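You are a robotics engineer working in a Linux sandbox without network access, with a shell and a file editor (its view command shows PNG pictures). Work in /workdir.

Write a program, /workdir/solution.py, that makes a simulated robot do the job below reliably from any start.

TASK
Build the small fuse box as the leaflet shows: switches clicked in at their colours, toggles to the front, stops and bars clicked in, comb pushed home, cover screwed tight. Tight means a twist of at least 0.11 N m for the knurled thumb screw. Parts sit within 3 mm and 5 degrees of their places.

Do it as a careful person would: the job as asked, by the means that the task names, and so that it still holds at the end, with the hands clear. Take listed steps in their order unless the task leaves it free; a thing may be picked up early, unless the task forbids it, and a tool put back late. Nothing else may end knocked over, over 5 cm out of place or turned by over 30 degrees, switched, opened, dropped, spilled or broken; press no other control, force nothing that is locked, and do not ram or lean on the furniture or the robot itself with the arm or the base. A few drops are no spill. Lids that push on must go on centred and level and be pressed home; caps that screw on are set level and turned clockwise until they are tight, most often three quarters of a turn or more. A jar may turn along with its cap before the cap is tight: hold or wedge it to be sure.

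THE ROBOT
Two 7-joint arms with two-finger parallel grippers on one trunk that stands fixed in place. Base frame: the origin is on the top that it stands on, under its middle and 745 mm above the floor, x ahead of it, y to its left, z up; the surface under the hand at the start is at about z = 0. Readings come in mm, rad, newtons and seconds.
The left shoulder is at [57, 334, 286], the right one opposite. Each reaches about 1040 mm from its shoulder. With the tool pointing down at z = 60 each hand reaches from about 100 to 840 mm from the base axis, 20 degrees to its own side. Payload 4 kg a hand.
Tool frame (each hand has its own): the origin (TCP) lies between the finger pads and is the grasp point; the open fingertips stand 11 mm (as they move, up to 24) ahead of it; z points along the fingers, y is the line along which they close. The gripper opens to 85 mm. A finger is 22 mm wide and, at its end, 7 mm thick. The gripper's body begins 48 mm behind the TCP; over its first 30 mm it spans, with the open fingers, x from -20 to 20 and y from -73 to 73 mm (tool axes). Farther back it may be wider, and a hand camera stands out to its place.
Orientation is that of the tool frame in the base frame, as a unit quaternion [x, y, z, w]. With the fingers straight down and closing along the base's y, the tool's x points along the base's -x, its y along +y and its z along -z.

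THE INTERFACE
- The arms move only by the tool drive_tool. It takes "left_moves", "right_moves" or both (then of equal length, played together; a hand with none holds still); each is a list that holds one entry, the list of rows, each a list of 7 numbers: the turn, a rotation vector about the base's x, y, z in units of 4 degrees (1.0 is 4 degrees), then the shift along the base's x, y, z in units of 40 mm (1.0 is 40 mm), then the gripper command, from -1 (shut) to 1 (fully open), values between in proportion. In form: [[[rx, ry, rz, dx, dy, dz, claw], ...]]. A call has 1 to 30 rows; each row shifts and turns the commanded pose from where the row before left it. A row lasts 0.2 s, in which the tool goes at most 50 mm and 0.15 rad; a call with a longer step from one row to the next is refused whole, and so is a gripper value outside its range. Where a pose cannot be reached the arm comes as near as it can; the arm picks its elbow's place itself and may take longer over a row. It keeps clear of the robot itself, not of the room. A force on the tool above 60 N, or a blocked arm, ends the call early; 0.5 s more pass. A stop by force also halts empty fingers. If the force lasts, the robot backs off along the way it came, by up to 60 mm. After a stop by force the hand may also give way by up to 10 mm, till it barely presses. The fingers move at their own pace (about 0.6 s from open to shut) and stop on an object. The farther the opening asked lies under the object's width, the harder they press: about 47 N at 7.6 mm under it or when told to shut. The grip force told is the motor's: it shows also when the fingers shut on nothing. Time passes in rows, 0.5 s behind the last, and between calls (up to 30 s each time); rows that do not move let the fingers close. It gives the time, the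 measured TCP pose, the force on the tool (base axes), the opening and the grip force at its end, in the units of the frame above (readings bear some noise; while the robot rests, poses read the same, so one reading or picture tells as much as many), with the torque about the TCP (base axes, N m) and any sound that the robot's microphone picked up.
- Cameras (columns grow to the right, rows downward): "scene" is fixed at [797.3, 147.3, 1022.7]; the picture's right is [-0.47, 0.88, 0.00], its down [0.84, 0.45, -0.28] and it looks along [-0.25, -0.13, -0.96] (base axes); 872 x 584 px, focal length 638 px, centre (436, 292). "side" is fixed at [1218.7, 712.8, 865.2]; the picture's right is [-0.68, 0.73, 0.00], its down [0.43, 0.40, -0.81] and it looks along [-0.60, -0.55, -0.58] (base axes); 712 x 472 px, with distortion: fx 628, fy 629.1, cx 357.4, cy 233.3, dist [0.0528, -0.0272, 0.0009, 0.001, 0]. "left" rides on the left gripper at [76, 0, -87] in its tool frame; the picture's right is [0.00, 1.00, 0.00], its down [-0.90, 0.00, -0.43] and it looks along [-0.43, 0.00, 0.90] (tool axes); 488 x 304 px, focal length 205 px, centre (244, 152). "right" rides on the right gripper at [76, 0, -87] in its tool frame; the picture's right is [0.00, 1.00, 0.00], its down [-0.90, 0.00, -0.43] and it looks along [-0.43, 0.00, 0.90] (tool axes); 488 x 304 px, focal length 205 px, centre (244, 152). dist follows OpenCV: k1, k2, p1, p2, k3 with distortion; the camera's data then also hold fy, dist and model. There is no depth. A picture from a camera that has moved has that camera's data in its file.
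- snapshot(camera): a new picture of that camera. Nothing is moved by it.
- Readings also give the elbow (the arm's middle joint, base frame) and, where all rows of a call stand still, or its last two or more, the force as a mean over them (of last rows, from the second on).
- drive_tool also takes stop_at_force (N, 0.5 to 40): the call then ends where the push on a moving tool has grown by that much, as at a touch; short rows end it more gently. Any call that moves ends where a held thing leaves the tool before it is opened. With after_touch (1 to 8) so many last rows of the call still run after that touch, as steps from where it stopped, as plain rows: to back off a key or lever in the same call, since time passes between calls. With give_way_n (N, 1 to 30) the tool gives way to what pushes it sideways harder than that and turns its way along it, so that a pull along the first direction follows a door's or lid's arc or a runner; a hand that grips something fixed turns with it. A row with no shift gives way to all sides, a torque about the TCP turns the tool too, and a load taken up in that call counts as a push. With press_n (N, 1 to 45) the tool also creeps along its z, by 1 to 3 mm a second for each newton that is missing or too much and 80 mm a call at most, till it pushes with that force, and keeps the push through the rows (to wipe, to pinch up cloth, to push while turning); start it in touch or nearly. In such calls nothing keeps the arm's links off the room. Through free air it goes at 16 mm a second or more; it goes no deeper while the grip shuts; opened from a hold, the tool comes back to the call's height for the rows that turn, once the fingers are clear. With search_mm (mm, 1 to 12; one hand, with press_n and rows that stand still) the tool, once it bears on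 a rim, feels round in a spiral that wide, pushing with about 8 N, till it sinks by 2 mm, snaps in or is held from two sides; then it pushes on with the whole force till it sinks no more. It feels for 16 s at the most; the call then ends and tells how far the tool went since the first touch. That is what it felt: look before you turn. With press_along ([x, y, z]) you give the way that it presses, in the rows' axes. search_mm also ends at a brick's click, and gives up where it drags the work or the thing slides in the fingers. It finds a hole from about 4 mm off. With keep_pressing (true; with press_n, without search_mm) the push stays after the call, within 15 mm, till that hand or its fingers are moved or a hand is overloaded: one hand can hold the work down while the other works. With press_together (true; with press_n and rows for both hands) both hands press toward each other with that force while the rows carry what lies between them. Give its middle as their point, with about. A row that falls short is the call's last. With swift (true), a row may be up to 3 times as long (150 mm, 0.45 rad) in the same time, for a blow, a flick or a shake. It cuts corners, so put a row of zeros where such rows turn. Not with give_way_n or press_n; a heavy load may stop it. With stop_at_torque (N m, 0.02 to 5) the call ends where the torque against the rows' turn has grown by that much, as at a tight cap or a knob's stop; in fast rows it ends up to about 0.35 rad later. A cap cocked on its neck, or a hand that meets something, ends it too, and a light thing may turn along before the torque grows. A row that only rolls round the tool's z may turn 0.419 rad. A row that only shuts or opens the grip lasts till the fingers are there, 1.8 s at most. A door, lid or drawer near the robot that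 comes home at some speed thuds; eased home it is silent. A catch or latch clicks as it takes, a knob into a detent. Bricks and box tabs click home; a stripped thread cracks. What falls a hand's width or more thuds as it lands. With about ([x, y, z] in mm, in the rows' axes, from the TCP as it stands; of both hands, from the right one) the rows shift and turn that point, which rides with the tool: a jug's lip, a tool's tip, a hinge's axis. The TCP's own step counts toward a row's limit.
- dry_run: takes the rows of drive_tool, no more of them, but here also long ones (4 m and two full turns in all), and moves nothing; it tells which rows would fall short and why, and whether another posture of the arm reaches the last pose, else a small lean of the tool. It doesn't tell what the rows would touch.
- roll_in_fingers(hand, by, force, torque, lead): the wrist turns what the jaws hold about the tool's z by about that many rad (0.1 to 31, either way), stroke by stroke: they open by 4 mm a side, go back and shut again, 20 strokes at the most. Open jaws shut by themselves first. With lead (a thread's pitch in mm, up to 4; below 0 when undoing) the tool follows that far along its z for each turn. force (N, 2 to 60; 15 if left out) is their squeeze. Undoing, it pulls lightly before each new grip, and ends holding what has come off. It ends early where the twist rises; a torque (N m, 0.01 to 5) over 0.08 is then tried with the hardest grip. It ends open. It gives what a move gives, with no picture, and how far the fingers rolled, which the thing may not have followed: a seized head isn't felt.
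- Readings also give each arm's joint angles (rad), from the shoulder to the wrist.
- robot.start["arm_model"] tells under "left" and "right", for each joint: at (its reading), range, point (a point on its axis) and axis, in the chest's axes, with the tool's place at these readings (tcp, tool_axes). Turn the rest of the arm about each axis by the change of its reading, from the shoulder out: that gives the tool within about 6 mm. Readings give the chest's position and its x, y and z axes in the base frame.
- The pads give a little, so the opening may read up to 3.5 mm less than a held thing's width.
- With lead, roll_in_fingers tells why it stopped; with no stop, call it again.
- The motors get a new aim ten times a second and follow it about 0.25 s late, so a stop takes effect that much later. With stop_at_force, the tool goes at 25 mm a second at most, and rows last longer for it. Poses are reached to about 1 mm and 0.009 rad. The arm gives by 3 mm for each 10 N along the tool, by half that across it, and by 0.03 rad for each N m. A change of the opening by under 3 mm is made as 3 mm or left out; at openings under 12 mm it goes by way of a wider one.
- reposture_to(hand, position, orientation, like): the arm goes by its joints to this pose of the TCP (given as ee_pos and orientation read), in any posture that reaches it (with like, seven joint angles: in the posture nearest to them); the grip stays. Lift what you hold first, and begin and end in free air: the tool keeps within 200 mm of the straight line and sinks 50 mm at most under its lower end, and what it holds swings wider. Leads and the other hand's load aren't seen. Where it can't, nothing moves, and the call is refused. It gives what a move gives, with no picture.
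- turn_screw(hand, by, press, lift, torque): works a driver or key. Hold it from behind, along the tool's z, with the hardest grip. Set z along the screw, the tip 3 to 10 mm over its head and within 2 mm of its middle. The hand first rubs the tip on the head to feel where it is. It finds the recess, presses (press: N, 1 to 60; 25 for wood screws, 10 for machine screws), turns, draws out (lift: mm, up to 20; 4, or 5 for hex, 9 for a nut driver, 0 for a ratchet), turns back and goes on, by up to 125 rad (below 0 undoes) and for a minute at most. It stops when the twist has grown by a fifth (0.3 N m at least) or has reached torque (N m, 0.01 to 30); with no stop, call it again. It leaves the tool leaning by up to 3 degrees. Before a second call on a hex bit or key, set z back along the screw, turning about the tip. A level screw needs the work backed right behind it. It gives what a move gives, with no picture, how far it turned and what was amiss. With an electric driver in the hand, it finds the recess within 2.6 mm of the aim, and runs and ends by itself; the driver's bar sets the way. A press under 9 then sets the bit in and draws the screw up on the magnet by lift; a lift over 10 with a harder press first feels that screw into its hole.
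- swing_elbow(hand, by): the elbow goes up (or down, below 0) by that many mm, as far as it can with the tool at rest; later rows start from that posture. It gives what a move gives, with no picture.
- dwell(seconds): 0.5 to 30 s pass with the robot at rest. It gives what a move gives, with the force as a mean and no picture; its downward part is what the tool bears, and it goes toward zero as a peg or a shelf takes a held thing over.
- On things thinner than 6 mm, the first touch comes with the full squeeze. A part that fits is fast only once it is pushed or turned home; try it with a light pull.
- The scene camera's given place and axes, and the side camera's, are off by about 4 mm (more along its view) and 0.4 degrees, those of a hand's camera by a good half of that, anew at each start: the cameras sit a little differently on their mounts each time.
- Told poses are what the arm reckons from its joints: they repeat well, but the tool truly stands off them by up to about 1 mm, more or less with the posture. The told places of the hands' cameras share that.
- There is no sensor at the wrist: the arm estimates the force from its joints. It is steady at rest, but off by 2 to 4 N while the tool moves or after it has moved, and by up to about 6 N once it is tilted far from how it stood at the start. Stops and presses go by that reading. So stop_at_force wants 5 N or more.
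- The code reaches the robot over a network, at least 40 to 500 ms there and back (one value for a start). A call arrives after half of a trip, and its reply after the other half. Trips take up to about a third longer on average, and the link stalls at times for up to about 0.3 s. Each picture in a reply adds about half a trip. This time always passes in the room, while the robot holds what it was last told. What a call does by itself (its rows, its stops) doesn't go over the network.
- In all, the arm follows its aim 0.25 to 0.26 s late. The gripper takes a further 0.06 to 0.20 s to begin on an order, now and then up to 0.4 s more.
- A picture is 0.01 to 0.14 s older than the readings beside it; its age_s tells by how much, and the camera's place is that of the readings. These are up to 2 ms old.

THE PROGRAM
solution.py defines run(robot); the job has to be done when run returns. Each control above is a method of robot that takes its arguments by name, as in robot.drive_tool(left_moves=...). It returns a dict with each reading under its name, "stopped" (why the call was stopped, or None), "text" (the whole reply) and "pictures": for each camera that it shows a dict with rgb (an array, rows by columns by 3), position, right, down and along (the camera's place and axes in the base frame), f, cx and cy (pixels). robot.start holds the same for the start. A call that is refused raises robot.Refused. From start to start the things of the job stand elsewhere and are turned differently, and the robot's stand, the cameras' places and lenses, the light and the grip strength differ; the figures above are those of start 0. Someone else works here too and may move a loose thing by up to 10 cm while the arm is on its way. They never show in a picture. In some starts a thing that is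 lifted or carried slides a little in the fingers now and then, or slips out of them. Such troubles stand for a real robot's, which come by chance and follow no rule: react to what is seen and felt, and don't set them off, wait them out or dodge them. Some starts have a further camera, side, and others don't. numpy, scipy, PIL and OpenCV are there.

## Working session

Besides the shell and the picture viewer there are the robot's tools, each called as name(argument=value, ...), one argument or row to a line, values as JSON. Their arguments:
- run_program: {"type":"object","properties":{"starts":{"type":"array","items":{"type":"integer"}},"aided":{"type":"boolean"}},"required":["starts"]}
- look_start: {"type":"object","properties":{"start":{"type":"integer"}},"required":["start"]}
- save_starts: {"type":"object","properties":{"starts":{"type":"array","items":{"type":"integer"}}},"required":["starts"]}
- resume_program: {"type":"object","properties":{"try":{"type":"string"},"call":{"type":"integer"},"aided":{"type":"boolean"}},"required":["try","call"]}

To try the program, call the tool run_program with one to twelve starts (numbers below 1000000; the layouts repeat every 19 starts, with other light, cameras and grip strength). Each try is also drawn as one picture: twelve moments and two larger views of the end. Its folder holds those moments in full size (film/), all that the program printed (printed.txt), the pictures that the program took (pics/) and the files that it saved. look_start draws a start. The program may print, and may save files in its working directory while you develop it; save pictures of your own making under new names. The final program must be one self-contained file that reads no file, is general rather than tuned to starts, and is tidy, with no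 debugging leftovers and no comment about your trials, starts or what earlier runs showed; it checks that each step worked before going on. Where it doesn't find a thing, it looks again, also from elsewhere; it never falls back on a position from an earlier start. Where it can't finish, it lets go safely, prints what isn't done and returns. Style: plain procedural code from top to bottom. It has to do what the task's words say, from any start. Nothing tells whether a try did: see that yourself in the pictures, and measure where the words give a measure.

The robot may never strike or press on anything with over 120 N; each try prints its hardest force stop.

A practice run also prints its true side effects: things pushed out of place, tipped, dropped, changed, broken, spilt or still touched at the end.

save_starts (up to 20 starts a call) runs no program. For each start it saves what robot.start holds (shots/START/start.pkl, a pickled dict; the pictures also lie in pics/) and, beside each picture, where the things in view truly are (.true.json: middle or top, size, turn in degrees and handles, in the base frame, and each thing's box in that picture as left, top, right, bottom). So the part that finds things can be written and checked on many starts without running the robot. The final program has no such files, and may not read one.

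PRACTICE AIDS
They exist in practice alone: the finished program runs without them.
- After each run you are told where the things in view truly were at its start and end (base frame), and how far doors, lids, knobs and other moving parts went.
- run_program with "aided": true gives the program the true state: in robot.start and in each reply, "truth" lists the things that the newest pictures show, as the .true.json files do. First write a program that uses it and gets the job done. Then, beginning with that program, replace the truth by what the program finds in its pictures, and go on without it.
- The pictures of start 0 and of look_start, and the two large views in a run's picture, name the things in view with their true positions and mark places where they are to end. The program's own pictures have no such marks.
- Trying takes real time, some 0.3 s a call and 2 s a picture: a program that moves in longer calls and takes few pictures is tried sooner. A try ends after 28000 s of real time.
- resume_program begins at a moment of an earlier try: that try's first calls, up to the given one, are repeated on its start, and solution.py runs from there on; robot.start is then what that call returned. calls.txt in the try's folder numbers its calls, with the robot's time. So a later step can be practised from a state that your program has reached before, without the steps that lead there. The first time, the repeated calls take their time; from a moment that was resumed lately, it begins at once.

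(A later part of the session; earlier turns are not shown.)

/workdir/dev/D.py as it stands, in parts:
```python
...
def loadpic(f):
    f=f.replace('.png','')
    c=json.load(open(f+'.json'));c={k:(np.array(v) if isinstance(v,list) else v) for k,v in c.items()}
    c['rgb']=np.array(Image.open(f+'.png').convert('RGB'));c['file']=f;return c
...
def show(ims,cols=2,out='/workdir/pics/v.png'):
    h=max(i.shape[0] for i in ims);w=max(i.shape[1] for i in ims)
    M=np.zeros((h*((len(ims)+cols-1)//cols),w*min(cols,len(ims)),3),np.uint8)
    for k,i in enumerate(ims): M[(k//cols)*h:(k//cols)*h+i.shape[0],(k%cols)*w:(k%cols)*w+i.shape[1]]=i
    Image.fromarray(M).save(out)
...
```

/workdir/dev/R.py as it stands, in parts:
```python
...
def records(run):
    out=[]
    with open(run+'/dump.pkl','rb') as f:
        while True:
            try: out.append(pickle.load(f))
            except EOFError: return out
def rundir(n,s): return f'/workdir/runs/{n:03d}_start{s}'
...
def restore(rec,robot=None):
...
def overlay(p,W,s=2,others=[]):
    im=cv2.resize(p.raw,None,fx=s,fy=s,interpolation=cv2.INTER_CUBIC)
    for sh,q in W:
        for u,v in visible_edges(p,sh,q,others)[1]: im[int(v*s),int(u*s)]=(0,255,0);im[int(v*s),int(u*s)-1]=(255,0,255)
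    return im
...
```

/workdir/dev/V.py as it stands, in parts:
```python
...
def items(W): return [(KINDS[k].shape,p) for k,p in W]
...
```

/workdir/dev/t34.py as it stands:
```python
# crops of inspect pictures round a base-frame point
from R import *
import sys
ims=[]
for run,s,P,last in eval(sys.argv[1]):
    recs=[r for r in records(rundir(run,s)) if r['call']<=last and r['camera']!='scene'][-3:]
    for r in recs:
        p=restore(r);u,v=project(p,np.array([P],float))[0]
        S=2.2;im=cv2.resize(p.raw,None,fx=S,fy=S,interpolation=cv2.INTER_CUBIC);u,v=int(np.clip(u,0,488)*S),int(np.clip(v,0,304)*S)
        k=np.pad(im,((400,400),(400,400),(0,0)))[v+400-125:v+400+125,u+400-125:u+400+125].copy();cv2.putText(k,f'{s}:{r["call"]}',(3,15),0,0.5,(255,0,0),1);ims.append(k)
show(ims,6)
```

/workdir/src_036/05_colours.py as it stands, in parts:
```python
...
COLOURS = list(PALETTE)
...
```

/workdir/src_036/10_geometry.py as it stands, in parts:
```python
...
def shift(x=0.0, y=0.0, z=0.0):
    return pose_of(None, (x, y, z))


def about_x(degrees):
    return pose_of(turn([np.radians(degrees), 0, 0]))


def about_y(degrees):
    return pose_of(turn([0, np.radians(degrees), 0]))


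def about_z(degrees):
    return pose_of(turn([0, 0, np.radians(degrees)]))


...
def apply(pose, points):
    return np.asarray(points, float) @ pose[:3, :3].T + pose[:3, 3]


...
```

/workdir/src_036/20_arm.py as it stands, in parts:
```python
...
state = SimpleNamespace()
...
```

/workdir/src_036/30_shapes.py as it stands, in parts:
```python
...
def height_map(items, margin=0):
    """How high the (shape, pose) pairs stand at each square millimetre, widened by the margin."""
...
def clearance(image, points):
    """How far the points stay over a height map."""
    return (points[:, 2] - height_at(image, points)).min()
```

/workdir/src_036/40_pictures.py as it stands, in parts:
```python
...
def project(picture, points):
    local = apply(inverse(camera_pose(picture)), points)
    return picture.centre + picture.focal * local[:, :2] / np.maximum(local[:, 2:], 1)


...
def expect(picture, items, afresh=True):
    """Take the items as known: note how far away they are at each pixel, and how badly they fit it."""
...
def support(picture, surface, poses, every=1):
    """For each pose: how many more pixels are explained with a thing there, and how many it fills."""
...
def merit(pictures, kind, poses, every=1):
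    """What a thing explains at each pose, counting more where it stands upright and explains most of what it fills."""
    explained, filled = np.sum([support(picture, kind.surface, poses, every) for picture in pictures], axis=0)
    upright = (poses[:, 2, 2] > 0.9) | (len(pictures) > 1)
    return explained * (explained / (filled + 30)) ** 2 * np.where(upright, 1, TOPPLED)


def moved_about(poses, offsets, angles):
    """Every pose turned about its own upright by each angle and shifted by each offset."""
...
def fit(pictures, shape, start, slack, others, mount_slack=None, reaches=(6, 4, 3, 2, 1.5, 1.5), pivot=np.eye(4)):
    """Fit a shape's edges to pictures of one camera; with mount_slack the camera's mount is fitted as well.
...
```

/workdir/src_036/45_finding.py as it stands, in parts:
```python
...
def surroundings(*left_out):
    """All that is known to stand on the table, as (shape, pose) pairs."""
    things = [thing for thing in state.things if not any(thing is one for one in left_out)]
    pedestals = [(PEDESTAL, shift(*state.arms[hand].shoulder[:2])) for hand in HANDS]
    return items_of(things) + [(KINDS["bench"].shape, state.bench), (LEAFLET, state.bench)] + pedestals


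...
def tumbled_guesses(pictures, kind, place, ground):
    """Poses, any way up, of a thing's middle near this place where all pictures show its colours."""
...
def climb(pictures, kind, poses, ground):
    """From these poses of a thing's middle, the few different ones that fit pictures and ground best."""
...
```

```bash
cd /workdir && for f in runs/037*/log.txt; do echo $f; grep -E "DROPPED|inspect|no plan|END" $f | head -14 | cut -c1-150; done
```

```text
runs/037_start58/log.txt
[172 288] DROPPED yellow switch [427.7,-47.7,186.4] kit [26.,-22.4,175.8] ['thud']
[178 300] no plan 2
[194 334] inspect [300.8,-179.7,17.8] ['yellow switch'] 3
[194 334] no plan 2
[197 344] no plan 2
[213 379] inspect [302.1,-178.7,17.8] ['yellow switch'] 3
[213 379] no plan 2
[233 424] inspect [302.1,-178.7,17.8] ['yellow switch'] 3
[249 457] inspect [466.7,115.5,46.] ['yellow switch'] 3
[249 457] no plan 2
[253 470] END 3 cpu 42.53
runs/037_start59/log.txt
[102 195] DROPPED dark switch [378.9,212.6,141.2] kit [242.4,-76.3,130.8] ['thud']
[232 393] DROPPED yellow switch [459.7,49.3,186.1] kit [70.3,-17.,175.2] ['thud']
[251 430] inspect [459.7,49.3,186.1] ['yellow switch'] 3
[285 482] no plan 0
[306 521] inspect [459.7,49.3,186.1] ['yellow switch'] 3
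[306 521] no plan 0
[321 559] inspect [459.7,49.3,186.1] ['yellow switch'] 3
[336 594] inspect [502.7,-6.3,5.] ['yellow switch'] 3
[352 637] inspect [701.2,-203.7,5.] ['yellow switch'] 3
[368 669] inspect [304.2,191.1,5.] ['yellow switch'] 3
[368 669] no plan 0
[385 709] inspect [459.7,49.3,186.1] ['yellow switch'] 3
[399 743] inspect [502.7,-6.3,5.] ['yellow switch'] 3
[409 782] inspect [701.2,-203.7,5.] ['yellow switch'] 3
runs/037_start62/log.txt
[540 800] DROPPED green bar [427.9,125.8,159.4] kit [51.4,130.1,148.] ['thud']
[657 971] DROPPED cover [469.3,-46.6,181.] kit [-41.3,-21.3,170.] []
[675 1015] inspect [469.3,-46.6,181.] ['cover'] 3
[692 1062] inspect [445.1,-205.3,22.] ['screw'] 3
[718 1098] DROPPED cover [511.3,-8.3,181.5] kit [15.5,-24.1,170.5] []
[739 1148] inspect [539.4,-18.6,45.] ['cover'] 3
[1171 1734] END 16 cpu 154.63
runs/037_start64/log.txt
[50 129] DROPPED red switch [546.,-133.4,186.5] kit [-86.7,38.7,175.5] ['thud']
[72 181] inspect [546.,-133.4,186.5] ['red switch'] 3
[359 684] DROPPED purple switch [454.4,28.6,186.6] kit [97.1,3.1,175.8] []
[363 691] no plan 1
[377 733] inspect [435.8,-122.8,19.8] ['purple switch'] 3
[377 733] no plan 1
[382 747] no plan 1
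[397 789] inspect [439.4,-122.3,34.5] ['purple switch'] 3
[397 789] no plan 1
[413 841] inspect [439.4,-122.4,34.4] ['purple switch'] 3
[413 841] no plan 1
[417 855] END 7 cpu 54.55
runs/037_start65/log.txt
[92 193] DROPPED dark switch [499.1,61.2,187.2] kit [-29.,17.1,176.1] ['thud']
[109 232] inspect [499.1,61.2,187.2] ['dark switch'] 3
[171 348] DROPPED dark switch [495.3,257.5,169.1] kit [-35.9,-178.9,158.2] ['thud']
[418 750] DROPPED purple switch [376.6,101.7,186.5] kit [91.5,-29.2,175.5] ['thud']
[436 790] inspect [376.6,101.7,186.5] ['purple switch'] 3
[436 790] no plan 1
[448 824] inspect [407.7,-53.4,47.7] ['purple switch'] 3
[448 824] no plan 1
[453 840] no plan 1
[467 878] inspect [406.8,-53.2,47.4] ['purple switch'] 3
[467 878] no plan 1
[488 934] inspect [407.2,-53.5,47.6] ['purple switch'] 3
[488 934] no plan 1
[492 952] END 7 cpu 81.20
runs/037_start67/log.txt
[175 341] DROPPED yellow switch [511.7,-19.8,186.6] kit [12.4,-33.8,175.7] ['thud']
[195 392] inspect [511.7,-19.8,186.6] ['yellow switch'] 3
[354 654] DROPPED yellow switch [662.6,150.6,105.1] kit [-215.,-37.6,93.8] []
[376 700] inspect [662.6,150.6,105.1] ['yellow switch'] 3
[456 824] DROPPED yellow switch [519.5,-49.,187.7] kit [29.3,-8.2,176.9] []
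[476 870] inspect [519.5,-49.,187.7] ['yellow switch'] 3
[492 907] inspect [662.6,150.6,105.1] ['yellow switch'] 3
[528 962] no plan 0
[545 998] inspect [662.6,150.6,105.1] ['yellow switch'] 3
[545 998] no plan 0
[564 1039] inspect [662.6,150.6,105.1] ['yellow switch'] 3
[576 1072] inspect [490.2,-6.,5.] ['yellow switch'] 3
[595 1117] inspect [292.4,-204.1,5.] ['yellow switch'] 3
[609 1159] inspect [688.,192.2,5.] ['yellow switch'] 3
runs/037_start69/log.txt
[421 665] DROPPED end stop [385.7,35.7,166.2] kit [75.,24.,156.] ['thud']
[443 703] inspect [385.7,35.7,166.2] ['end stop'] 3
[443 703] no plan 0
[460 739] inspect [385.7,35.7,166.2] ['end stop'] 3
[460 739] no plan 0
[481 778] inspect [385.7,35.7,166.2] ['end stop'] 3
[492 805] inspect [491.3,-5.8,5.] ['end stop'] 3
[509 843] inspect [293.4,-203.8,5.] ['end stop'] 3
[524 881] inspect [689.3,192.3,5.] ['end stop'] 3
[524 881] no plan 1
[542 914] inspect [531.6,361.3,20.9] ['end stop'] 3
[542 914] no plan 0
[562 947] inspect [531.6,361.3,20.9] ['end stop'] 3
[578 980] inspect [491.3,-5.8,5.] ['end stop'] 3
runs/037_start72/log.txt
[496 740] DROPPED green bar [369.2,-23.3,158.8] kit [38.5,75.1,148.] ['thud']
[515 794] inspect [369.2,-23.3,158.8] ['green bar'] 3
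[515 794] no plan 1
[528 827] inspect [385.4,-21.7,45.5] ['green bar'] 3
[528 827] no plan 1
[533 843] no plan 1
[547 881] inspect [387.3,-22.2,37.3] ['green bar'] 3
[547 881] no plan 1
[568 937] inspect [386.7,-20.5,36.1] ['green bar'] 3
[568 937] no plan 1
[572 953] END 11 cpu 81.58
```

```bash
cd /workdir/dev && cat D.py L.py | head -60; python t34.py "[(37,59,(503,53,74),251),(37,67,(490,-10,70),195),(37,58,(301,-178,18),194),(37,64,(440,-123,35),377),(37,65,(407,-53,48),448),(37,72,(384,-21,42),528)]"
```

```text
"""offline helpers"""
from L import *
from PIL import Image
def loadpic(f):
    f=f.replace('.png','')
    c=json.load(open(f+'.json'));c={k:(np.array(v) if isinstance(v,list) else v) for k,v in c.items()}
    c['rgb']=np.array(Image.open(f+'.png').convert('RGB'));c['file']=f;return c
def proj0(c,P):
    d=np.asarray(P)-c['position'];z=d@c['along']
    return np.stack([c['cx']+c['f']*(d@c['right'])/z,c['cy']+c['f']*(d@c['down'])/z],-1)
def ortho(c,T,ext,s=4,grid=10,gamma=1):
    """plane z=0 of frame T, ext=(x0,x1,y0,y1); image x right, y up"""
    xs=np.arange(ext[0],ext[1],1/s);ys=np.arange(ext[3],ext[2],-1/s)
    X,Y=np.meshgrid(xs,ys);uv=proj0(c,apply(T,np.stack([X,Y,0*X],-1))).astype(np.float32)-0.5
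    im=cv2.remap(c['rgb'],uv[...,0],uv[...,1],cv2.INTER_CUBIC)
    im=(255*(im/255.)**gamma).astype(np.uint8)
    for x in range(int(np.ceil(ext[0]/grid))*grid,int(ext[1]),grid):
        u=int(round((x-ext[0])*s));im[::4,min(u,im.shape[1]-1)]=(0,255,255) if x%(5*grid) else (255,0,255)
        if x%(2*grid)==0: cv2.putText(im,str(x),(u+1,10),0,0.35,(255,0,0),1)
    for y in range(int(np.ceil(ext[2]/grid))*grid,int(ext[3]),grid):
        v=int(round((ext[3]-y)*s));im[min(v,im.shape[0]-1),::4]=(0,255,255) if y%(5*grid) else (255,0,255)
        if y%(2*grid)==0: cv2.putText(im,str(y),(0,v-1),0,0.35,(255,0,0),1)
    return im
def show(ims,cols=2,out='/workdir/pics/v.png'):
    h=max(i.shape[0] for i in ims);w=max(i.shape[1] for i in ims)
    M=np.zeros((h*((len(ims)+cols-1)//cols),w*min(cols,len(ims)),3),np.uint8)
    for k,i in enumerate(ims): M[(k//cols)*h:(k//cols)*h+i.shape[0],(k%cols)*w:(k%cols)*w+i.shape[1]]=i
    Image.fromarray(M).save(out)
def pics(run,cam): return sorted(glob.glob(glob.glob(f'/workdir/runs/{run:03d}_*')[0]+f'/pics/*_{cam}.png'))
"""loads all src files into one namespace, with dev helpers"""
import glob,os,pickle,sys,json
for _f in sorted(glob.glob('/workdir/src/*.py')):
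    exec(compile(open(_f).read(),_f,'exec'),globals())
np.set_printoptions(precision=2, suppress=True, linewidth=170)
def hp(yaw,tilt=0,p=(0,0,0),roll=0): return shift(*p)@about_z(yaw)@about_y(-tilt)@about_x(roll)@POINT_DOWN
def brief(h, tag=''):
    S=state.readings
    extra = [l[:200] for l in S['text'].split('\n') if not l.startswith(('left', 'right', 'chest', 'clock', 'truth'))]
    print(tag, f't={S["clock"]}', tool(h)[:3,3], 'err',tool(h)[:3,3]-state.aim[h][:3,3], 'F', force(h), 'T', S[h+'_ft_torque'], 'w', S[h+'_grip_width'], S[h+'_finger_force'], extra)
def dlook(h,target,dist,yaw,tilt,safe=170,roll=0):
    R=hp(yaw,tilt,roll=roll)
    p=np.array(target)-dist*R[:3,:3]@[-0.25,0,0.968]-R[:3,:3]@[76,0,-87]
    T=placed(R,p); a=state.aim[h]
    move(h,raised(a,max(safe,a[2,3])),raised(T,max(safe,p[2])),T)
    e=tool(h)[:3,3]-p
    print('look',h,p.round(),'err',e,np.degrees(turn_vector(tool(h)@inverse(T))))
    return command('snapshot',camera=h)
def tr(*names):
    for t in state.readings.get('truth') or []:
        if any(n in t['name'] for n in names): print('   T',t['name'],t['centre'],t['yaw'],t['tilt'],{k:v for k,v in t.items() if k not in('name','centre','size','yaw','tilt','box','foot_top_z')} or '')
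def snap(c='scene'): return command('snapshot',camera=c)
def carry(h,T,safe=170,**k):
    a=state.aim[h]; move(h,raised(a,max(safe,a[2,3])),raised(T,max(safe,T[2,3])),**k); settle(h,T)
def short(h,tag=''):
    S=state.readings
    extra = [l[:160] for l in S['text'].split('\n') if not l.startswith(('left_', 'right_', 'chest', 'clock', 'truth')) and 'joints allow' not in l]
    print(tag, tool(h)[:3,3], 'e',(tool(h)[:3,3]-state.aim[h][:3,3]).round(1), 'F', force(h), 'w', S[h+'_grip_width'], extra or '')
def xpush(h,way,most=50,fb=0.25,tag='',n=12,back=True):
    start=state.aim[h]; f0=force(h); way=np.array(way,float); log=[]
    for i in range(n):
```

View /workdir/pics/v.png

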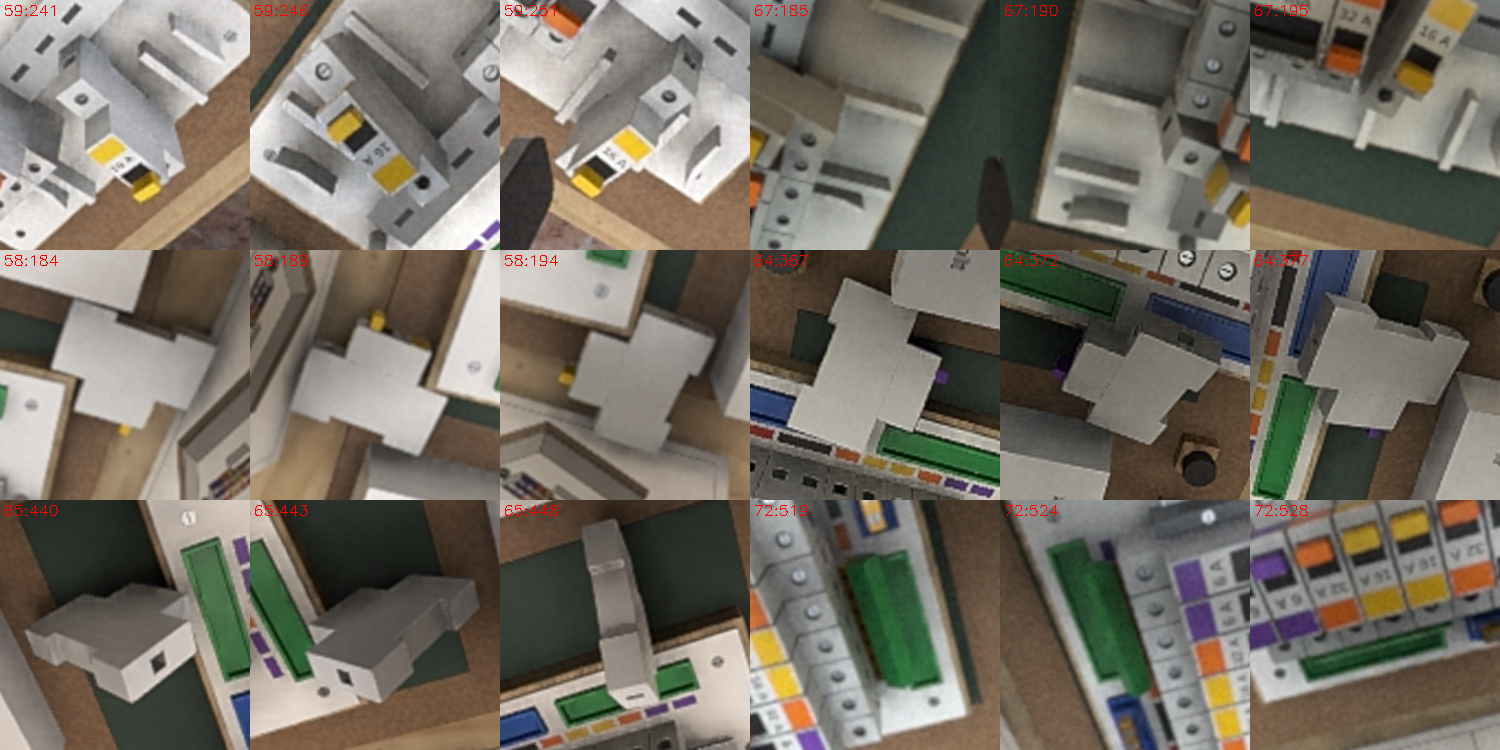

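```bash
cd /workdir/dev && cat > t35.py <<'E'
# merit and edge share at hand-made guesses
from R import *
import sys
run,s,name,last=37,int(sys.argv[1]),'yellow switch',int(sys.argv[2]);recs=records(rundir(run,s))
rs=[r for r in recs if r['call']<=last][-3:];ps=[restore(r) for r in rs]
t=[t for t in state.things if t.name==name and t.pose is None][0];kind=t.kind;others=surroundings(t)
for p in ps: expect(p,surroundings())
g=height_map(others)
P=np.array(eval(sys.argv[3]),float)
turns=[about_z(a)@about_x(b)@about_y(c) for a in range(0,360,10) for b in (-20,-10,0,10,20) for c in (-20,0,20)]
mids=np.array([P+[x,y,z] for x in range(-24,25,8) for y in range(-24,25,8) for z in (-12,-4,4,12)])
G=moved_about(turns,mids,[0])
out=climb(ps,kind,G,g)
best=[]
for q in out:
    pose,share=fit(ps,kind.shape,q,[3,3,3,6,6,6],others,pivot=shift(*kind.middle))
    print(apply(pose,kind.middle),pose[2,:3],'share',round(share,2),'merit',merit(ps,kind,pose[None]),merit(ps,kind,q[None]),[np.round(support(p,kind.surface,pose[None]),0).ravel() for p in ps],clearance(g,apply(pose,kind.outline)));best.append((share,pose))
pose=max(best,key=lambda b:b[0])[1]
print('free search')
G=tumbled_guesses(ps,kind,t.last,g);print(np.unique(G[:,:3,3].round(),axis=0).tolist())
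out=climb(ps,kind,G,g)
for q in out: print(apply(q,kind.middle),q[2,:3],merit(ps,kind,q[None]),[np.round(support(p,kind.surface,q[None]),0).ravel() for p in ps])
ims=[overlay(p,[(kind.shape,pose)],1,others) for p in ps]+[overlay(p,[(kind.shape,out[0])],1,others) for p in ps]
for p in ps:
    tones=np.unique(t.kind.shape.colours)
    m=(p.known-p.misfit[np.r_[tones,tones+len(COLOURS)]].min(axis=0)>10).reshape(p.size[::-1])
    ims+=[np.uint8(p.raw*0.4+m[...,None]*150)]
show(ims,3)
E
python t35.py 59 251 "(503,53,64)"
```

```text
[503.14  52.2   74.12] [-0.02  0.09  1.  ] share 0.73 merit [118.37] [111.99] [array([ 456., 3183.], dtype=float32), array([ 780., 3671.], dtype=float32), array([1064., 3250.], dtype=float32)] -0.07851612122271945
[508.43  51.56  74.79] [0.15 0.11 0.98] share 0.38 merit [34.82] [41.09] [array([  13., 2976.], dtype=float32), array([ 900., 4310.], dtype=float32), array([ 692., 3577.], dtype=float32)] -5.970454787070047
[506.58  52.15  73.57] [-0.09  0.    1.  ] share 0.48 merit [93.3] [66.12] [array([ 374., 3005.], dtype=float32), array([ 851., 3991.], dtype=float32), array([ 929., 3327.], dtype=float32)] -4.3287123931153175
[515.89  53.01  61.29] [-0.43  0.55  0.72] share 0.23 merit [35.24] [44.84] [array([ 100., 1868.], dtype=float32), array([ 770., 4521.], dtype=float32), array([ 577., 2856.], dtype=float32)] -39.1955441807421
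[508.09  39.16  71.39] [0.49 0.45 0.74] share 0.22 merit [25.18] [37.08] [array([   3., 2277.], dtype=float32), array([ 867., 5043.], dtype=float32), array([ 552., 3336.], dtype=float32)] -53.13944606853019
[524.88  41.08  59.01] [-0.45  0.53  0.71] share 0.16 merit [22.06] [35.12] [array([ -38., 1824.], dtype=float32), array([1003., 4476.], dtype=float32), array([ 170., 1818.], dtype=float32)] -38.71064267043692
free search
[[478.0, 49.0, 42.0], [484.0, 67.0, 60.0], [490.0, 19.0, 66.0], [490.0, 43.0, 78.0], [496.0, 25.0, 96.0], [502.0, 25.0, 42.0], [502.0, 49.0, 54.0], [508.0, 73.0, 42.0], [520.0, 43.0, 72.0], [526.0, 43.0, 42.0]]
[518.93  42.96  43.29] [-0.5   0.73 -0.47] [66.52] [array([ 137., 1003.], dtype=float32), array([1051., 3515.], dtype=float32), array([ 114., 1216.], dtype=float32)]
[528.43  39.04  42.82] [-0.49  0.71 -0.5 ] [59.47] [array([  50., 1236.], dtype=float32), array([ 981., 3271.], dtype=float32), array([ 247., 1387.], dtype=float32)]
[514.86  45.62  31.6 ] [-0.46  0.13 -0.88] [64.5] [array([ 153., 1085.], dtype=float32), array([ 553., 2621.], dtype=float32), array([ 591., 2077.], dtype=float32)]
[514.97  35.56  42.61] [ 0.49  0.84 -0.23] [62.28] [array([106., 968.], dtype=float32), array([ 909., 3171.], dtype=float32), array([ 376., 2406.], dtype=float32)]
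[530.04  35.38  43.95] [ 0.5   0.81 -0.3 ] [53.85] [array([ -33., 1233.], dtype=float32), array([1015., 3350.], dtype=float32), array([ 230., 1133.], dtype=float32)]
[525.77  47.01  35.69] [-0.45  0.61 -0.65] [58.43] [array([ 194., 1184.], dtype=float32), array([ 732., 3075.], dtype=float32), array([ 375., 1842.], dtype=float32)]
```

View /workdir/pics/v.png

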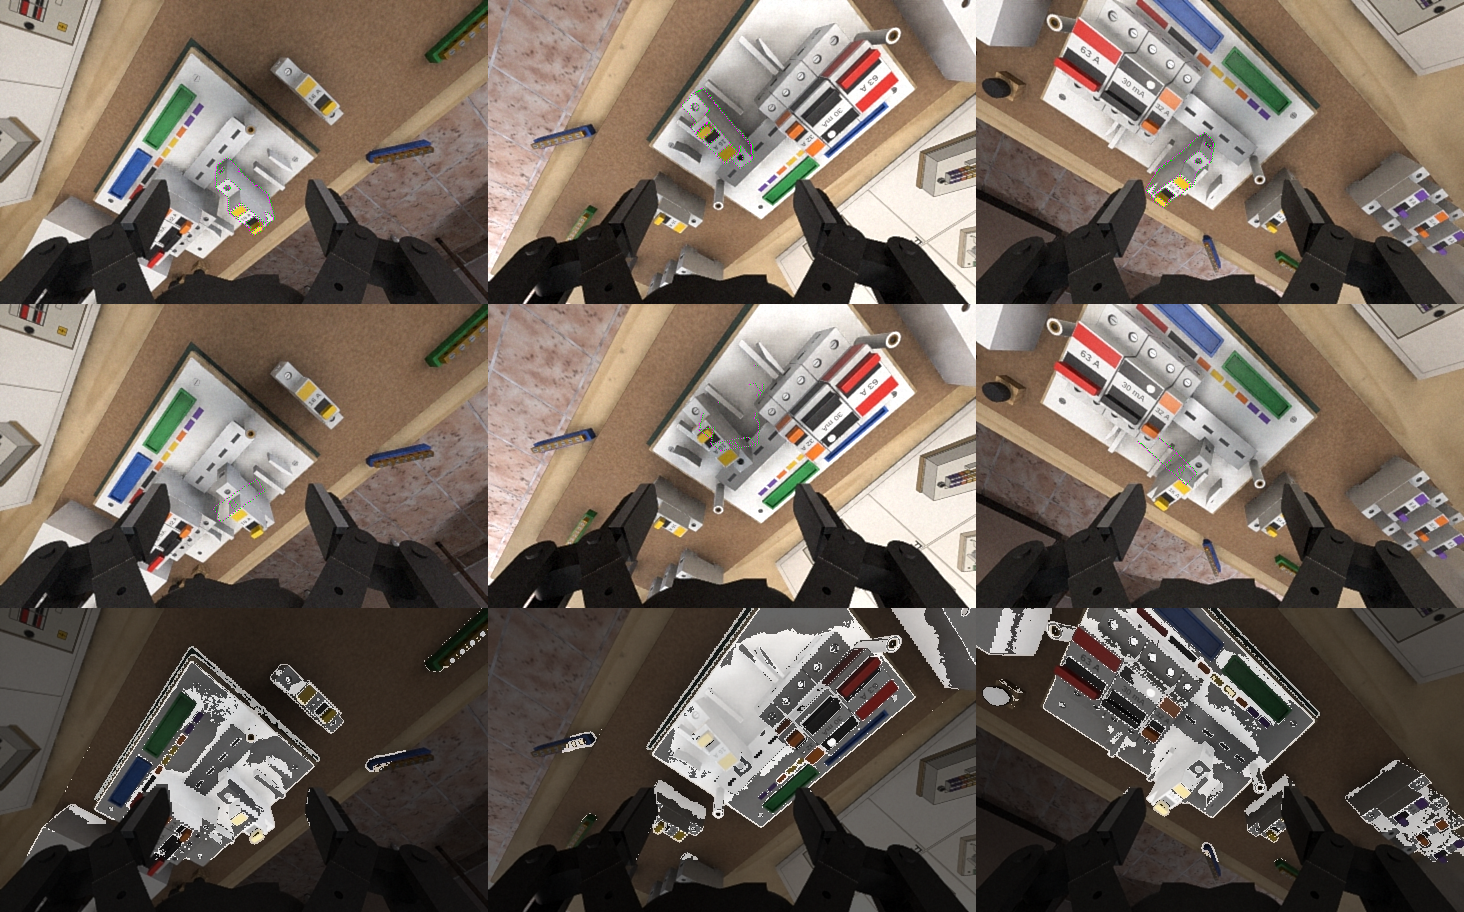

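```bash
cd /workdir && grep -H "\] inspect" runs/0{24,27,31,34,35,36,37}*/log.txt | sed 's#runs/##;s#/log.txt##' | awk '{print $1,$4,$5,$6,$7,$8,$9}' | cut -c1-110 | awk '{k=substr($1,1,11) $2; if(!(k in s)){s[k]=1; print}}' | head -70; cat runs/037_start58/shots 2>/dev/null; ls shots/1/pics shots/1; python - <<'E'
import json,glob
for s in range(19):
    f=sorted(glob.glob(f'/workdir/shots/{s}/pics/*scene.true.json'))[0]
    T=json.load(open(f)); T=T if isinstance(T,list) else T.get('things',T)
    if s==0: print([t['name'] for t in T])
    print(s,[(t['name'][:8],t['centre'],t['size'],t['yaw'],t.get('tilt')) for t in T if any(k in t['name'] for k in('leafl','instr','sheet','card'))])
E
```

```text
024_start0:[452 [556.,156.2,19.8] ['blue bar'] 3  
024_start0:[670 [596.9,-237.6,20.] ['screw'] 3   
024_start0:[685 [561.6,-288.7,22.] ['screw'] 3   
024_start0:[704 [560.9,-286.,32.8] ['screw'] 3   
024_start1:[716 [561.6,-286.6,22.] ['screw'] 3   
024_start1:[770 [433.2,-342.2,22.] ['screw'] 3   
024_start1:[782 [411.1,-372.5,22.] ['screw'] 3   
024_start1:[801 [411.,-372.4,22.] ['screw'] 3   
024_start10:[674 [748.,181.,20.] ['screw'] 3   
024_start10:[689 [729.2,195.6,19.6] ['screw'] 3   
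024_start10:[717 [728.1,196.4,22.] ['screw'] 3   
024_start11:[612 [561.,-183.1,22.] ['screw'] 3   
024_start11:[630 [560.4,-181.3,32.2] ['screw'] 3   
024_start2:[634 [675.9,-241.4,42.9] ['cover'] 3   
024_start2:[692 [700.3,-49.5,22.] ['screw'] 3   
024_start2:[740 [289.,186.9,22.] ['screw'] 3   
024_start2:[756 [277.7,219.9,17.7] ['screw'] 3   
024_start2:[775 [278.3,219.8,22.] ['screw'] 3   
024_start8:[595 [559.1,-131.3,22.] ['screw'] 3   
024_start8:[611 [560.1,-130.3,33.5] ['screw'] 3   
024_start8:[629 [559.1,-129.9,33.2] ['screw'] 3   
024_start8:[661 [560.3,-129.9,22.] ['screw'] 3   
027_start8:[646 [581.1,78.1,84.3] ['screw'] 3   
027_start8:[885 [353.8,166.3,21.4] ['screw'] 3   
031_start2:[1173 [576.,-46.,19.4] ['screw'] 3   
034_start41:[658 [253.8,-182.6,43.1] ['cover'] 3   
034_start42:[539 [519.2,124.7,19.8] ['green bar'] 3  
034_start42:[1533 [525.8,-339.2,19.4] ['screw'] 3   
035_start41:[629 [535.2,29.5,54.9] ['comb'] 3   
036_start41:[629 [535.1,29.6,55.1] ['comb'] 3   
037_start58:[194 [300.8,-179.7,17.8] ['yellow switch'] 3  
037_start58:[213 [302.1,-178.7,17.8] ['yellow switch'] 3  
037_start58:[249 [466.7,115.5,46.] ['yellow switch'] 3  
037_start59:[251 [459.7,49.3,186.1] ['yellow switch'] 3  
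037_start59:[336 [502.7,-6.3,5.] ['yellow switch'] 3  
037_start59:[352 [701.2,-203.7,5.] ['yellow switch'] 3  
037_start59:[368 [304.2,191.1,5.] ['yellow switch'] 3  
037_start62:[675 [469.3,-46.6,181.] ['cover'] 3   
037_start62:[692 [445.1,-205.3,22.] ['screw'] 3   
037_start62:[739 [539.4,-18.6,45.] ['cover'] 3   
037_start64:[72 [546.,-133.4,186.5] ['red switch'] 3  
037_start64:[377 [435.8,-122.8,19.8] ['purple switch'] 3  
037_start64:[397 [439.4,-122.3,34.5] ['purple switch'] 3  
037_start64:[413 [439.4,-122.4,34.4] ['purple switch'] 3  
037_start65:[109 [499.1,61.2,187.2] ['dark switch'] 3  
037_start65:[436 [376.6,101.7,186.5] ['purple switch'] 3  
037_start65:[448 [407.7,-53.4,47.7] ['purple switch'] 3  
037_start65:[467 [406.8,-53.2,47.4] ['purple switch'] 3  
037_start65:[488 [407.2,-53.5,47.6] ['purple switch'] 3  
037_start67:[195 [511.7,-19.8,186.6] ['yellow switch'] 3  
037_start67:[376 [662.6,150.6,105.1] ['yellow switch'] 3  
037_start67:[476 [519.5,-49.,187.7] ['yellow switch'] 3  
037_start67:[576 [490.2,-6.,5.] ['yellow switch'] 3  
037_start67:[595 [292.4,-204.1,5.] ['yellow switch'] 3  
037_start67:[609 [688.,192.2,5.] ['yellow switch'] 3  
037_start69:[443 [385.7,35.7,166.2] ['end stop'] 3  
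037_start69:[492 [491.3,-5.8,5.] ['end stop'] 3  
037_start69:[509 [293.4,-203.8,5.] ['end stop'] 3  
037_start69:[524 [689.3,192.3,5.] ['end stop'] 3  
037_start69:[542 [531.6,361.3,20.9] ['end stop'] 3  
037_start69:[634 [532.,357.8,21.7] ['end stop'] 3  
037_start72:[515 [369.2,-23.3,158.8] ['green bar'] 3  
037_start72:[528 [385.4,-21.7,45.5] ['green bar'] 3  
037_start72:[547 [387.3,-22.2,37.3] ['green bar'] 3  
037_start72:[568 [386.7,-20.5,36.1] ['green bar'] 3  
shots/1:
pics
start.pkl

shots/1/pics:
000_left.json
000_left.png
000_left.true.json
000_right.json
000_right.png
000_right.true.json
000_scene.json
000_scene.png
000_scene.true.json
000_side.json
000_side.png
000_side.true.json
['fuse box base', 'busbar comb', 'fuse box cover', 'main switch', 'earth trip', 'orange breaker', 'yellow breaker', 'yellow breaker', 'orange breaker', 'purple breaker', 'purple breaker', 'rail end stop', 'rail end stop', 'neutral bar', 'earth bar', 'knurled thumb screw']
0 []
1 []
2 []
3 []
4 []
5 []
6 []
7 []
8 []
9 []
10 []
11 []
12 []
13 []
14 []
15 []
16 []
17 []
18 []
```

```bash
cd /workdir/dev && cat > t36.py <<'E'
# side camera views with the leaflet model's slope drawn in
from R import *
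import sys
ims=[]
for run,s in eval(sys.argv[1]):
    recs=[r for r in records(rundir(run,s)) if r['camera']=='scene' and r['bench'] is not None]
    p=restore(recs[-1]);im=p.raw.copy()
    def line(a,b,c):
        q=project(p,apply(state.bench,np.array([a,b],float)));cv2.line(im,tuple(np.int32(q[0])),tuple(np.int32(q[1])),c,1)
    for y in (167,200): line((-260,y,0),(260,y,0),(255,0,0) if y==167 else (0,0,255))
    for x in (-260,260): line((x,167,0),(x,167+0.58*270,270),(255,0,0))
    c=project(p,apply(state.bench,np.array([[0,200,60.]])))[0].astype(int)
    k=np.pad(im,((400,400),(400,400),(0,0)))[c[1]+400-190:c[1]+400+190,c[0]+400-190:c[0]+400+190].copy();cv2.putText(k,str(s),(3,15),0,0.5,(255,0,0),1);ims.append(k)
show(ims,4)
E
python t36.py "[(37,58),(37,59),(37,62),(37,64),(37,65),(37,67),(37,69),(37,72)]"
```

```text
(no output)
```

View /workdir/pics/v.png

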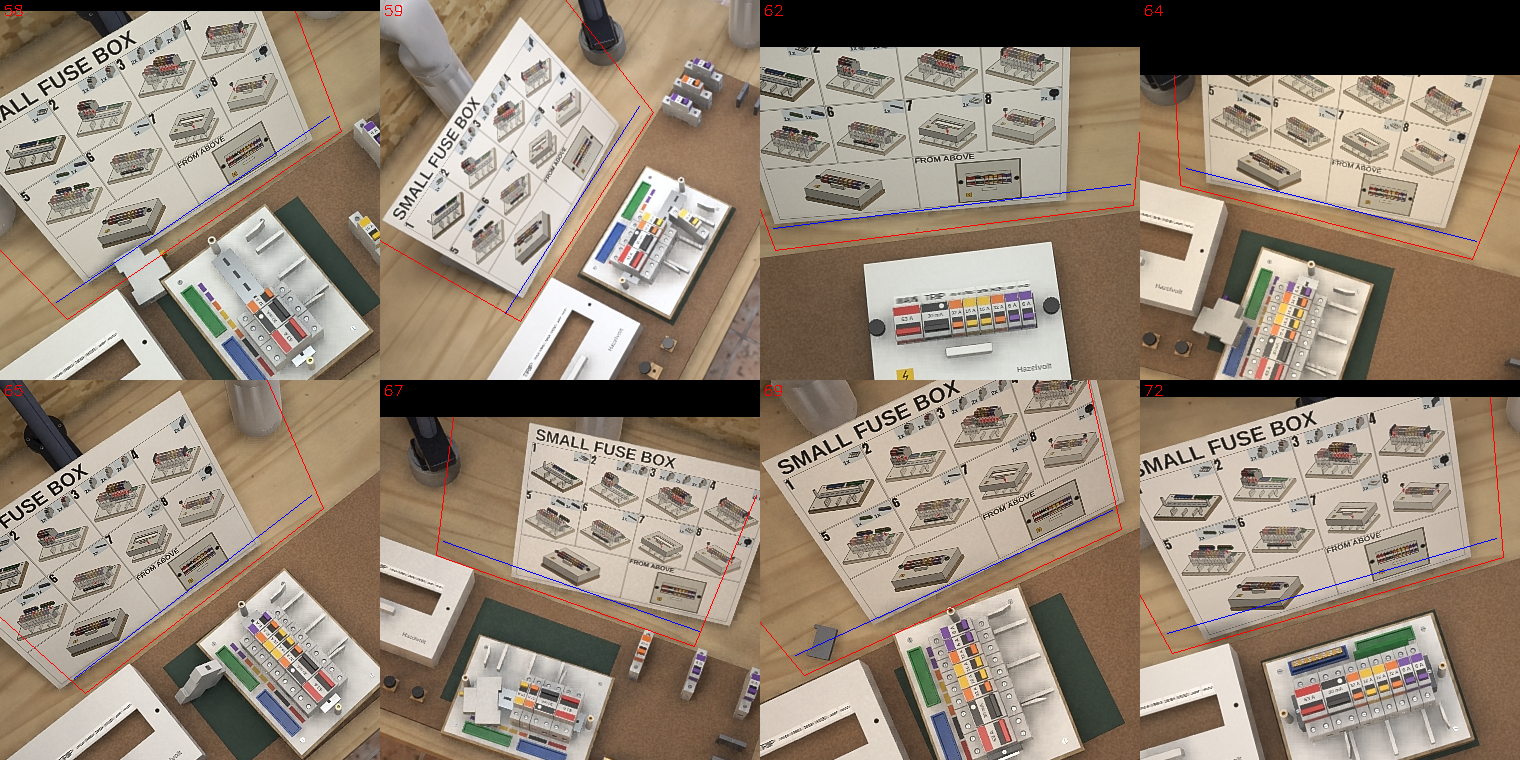

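```bash
cd /workdir/dev && ls ../shots/*/pics/000_side.png | sed 's#../shots/##;s#/pics.*##' | sort -n | tr '\n' ' '; python - <<'E'
from R import *
ims=[]
for s in (0,2):
    for c in ('scene','side'):
        try: ims.append(loadpic(f'/workdir/shots/{s}/pics/000_{c}.png')['rgb'])
        except Exception as e: print(e)
show(ims,2)
E
```

```text
0 1 2 3 4 5 6 7 8 9 10 11 12 13 14 15 16 17 18 19 20 21 22 23 24 25 26 27 28 29 30 31 32 33 34 35 36 37 38 
```

View /workdir/pics/v.png

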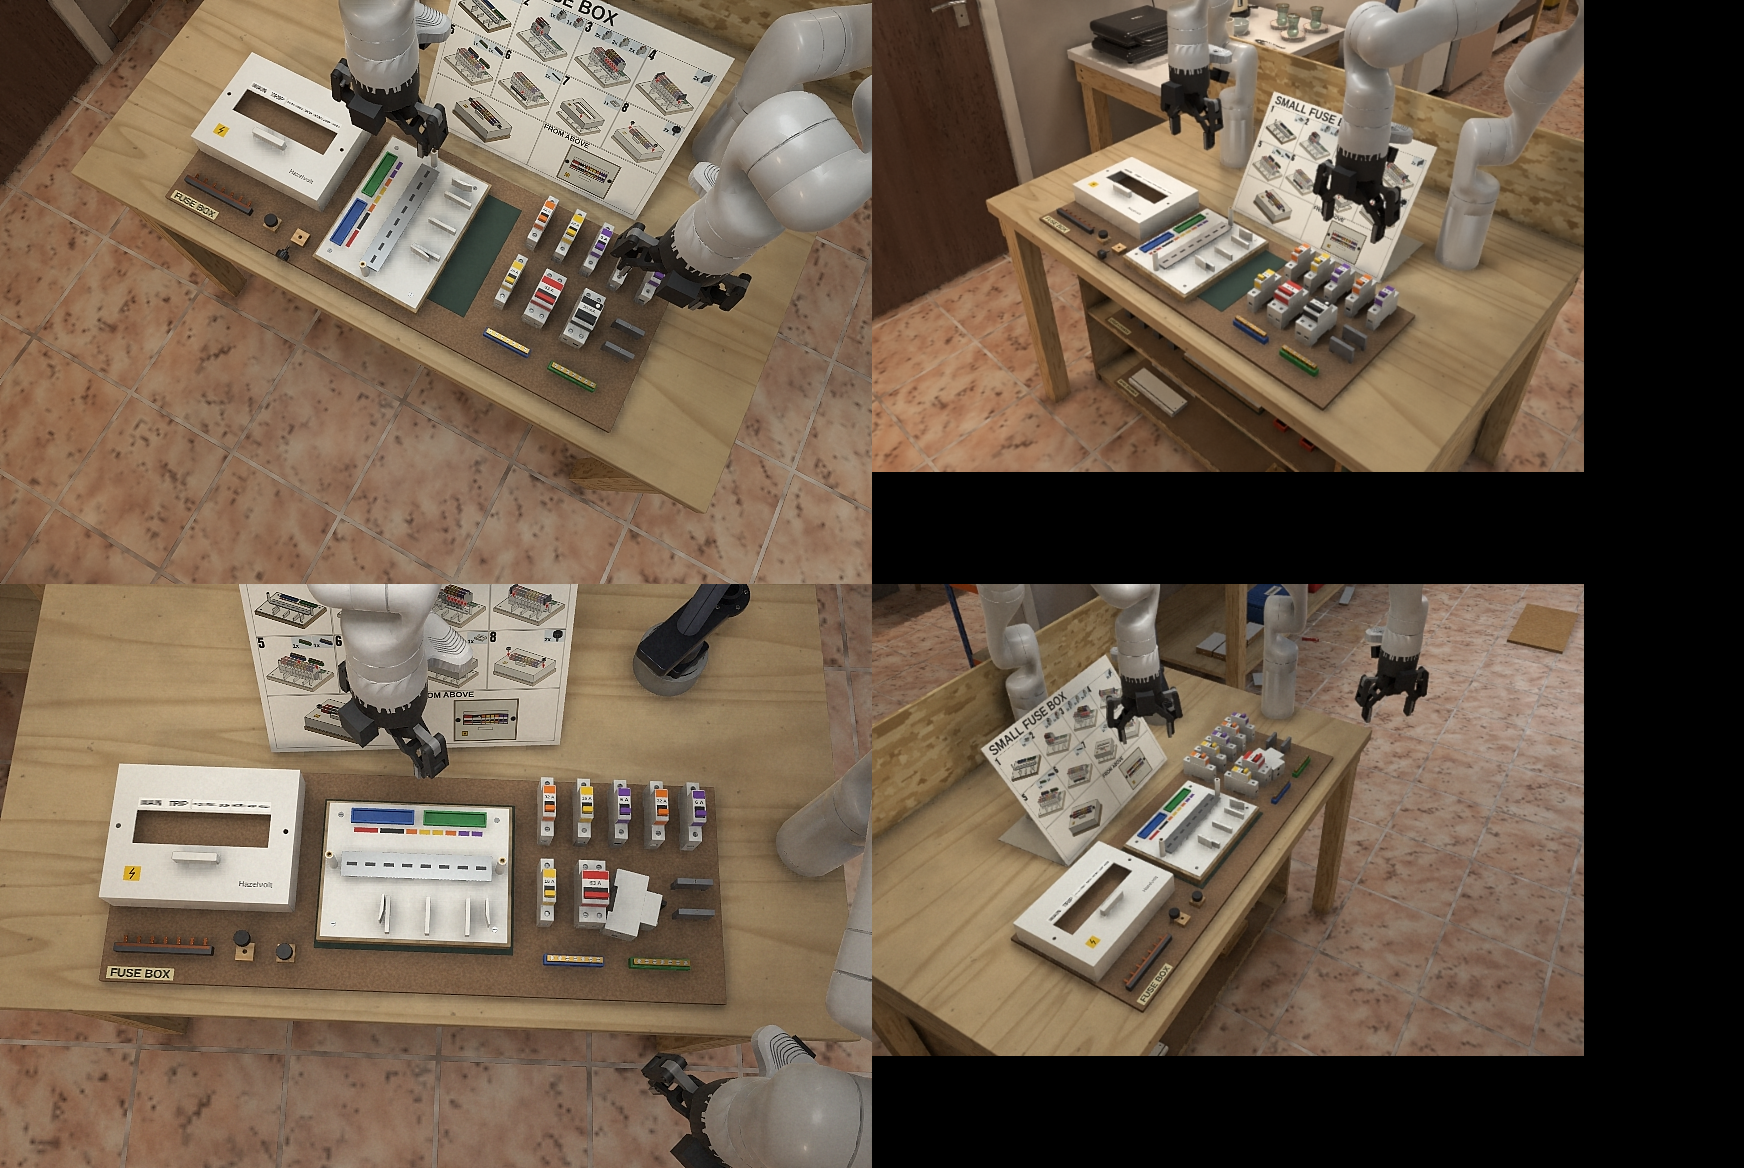

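```bash
cd /workdir/dev && cat > t37.py <<'E'
from R import *
from scipy.optimize import least_squares
def pr(c,P):
    d=np.asarray(P)-c['position'];q=np.stack([d@c['right'],d@c['down'],d@c['along']],-1)
    K=np.array([[c.get('fx',c['f']),0,c['cx']],[0,c.get('fy',c['f']),c['cy']],[0,0,1.]])
    return cv2.projectPoints(q,np.zeros(3),np.zeros(3),K,np.array(c.get('dist',[0,0,0,0,0]),float))[0][:,0]
obs={2:[('scene',0,(272,168)),('scene',1,(559,161)),('side',0,(193,281)),('side',1,(295,179)),('side',3,(109,161)),('side',2,(236,71))],
     0:[('scene',1,(636,218)),('scene',2,(735,54)),('side',0,(358,210)),('side',1,(508,281)),('side',3,(403,92)),('side',2,(564,142))]}
for s,o in obs.items():
    C={c:loadpic(f'/workdir/shots/{s}/pics/000_{c}.png') for c in('scene','side')}
    def f(v):
        x,y,z,a,l,w,h=v;T=shift(x,y,z)@about_z(a)@about_x(l);P=apply(T,[[-w/2,0,0],[w/2,0,0],[w/2,h,0],[-w/2,h,0]])
        return np.concatenate([pr(C[c],P[k:k+1])[0]-uv for c,k,uv in o])
    r=least_squares(f,[300,0,6,90 if s==0 else 135,55,400,300]);print(s,r.x,np.abs(r.fun).max())
E
python t37.py; grep -n "LEAFLET" ../src/*.py
```

```text
2 [ 370.09 -155.17    3.02  138.21   61.1   416.15  307.49] 3.542035336962897
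0 [259.48  43.2    6.93  91.57  59.83 410.13 303.01] 2.197426611211654
../src/35_parts.py:228:LEAFLET, PEDESTAL = shape_of(leaflet_blocks()), shape_of([disc("mask", 0, 0, 47, (0, 400))])
../src/45_finding.py:16:    return items_of(things) + [(KINDS["bench"].shape, state.bench), (LEAFLET, state.bench)] + pedestals
../src/45_finding.py:284:    others, taken = [item for item in surroundings() if item[0] is not LEAFLET], here @ thing.taken
```

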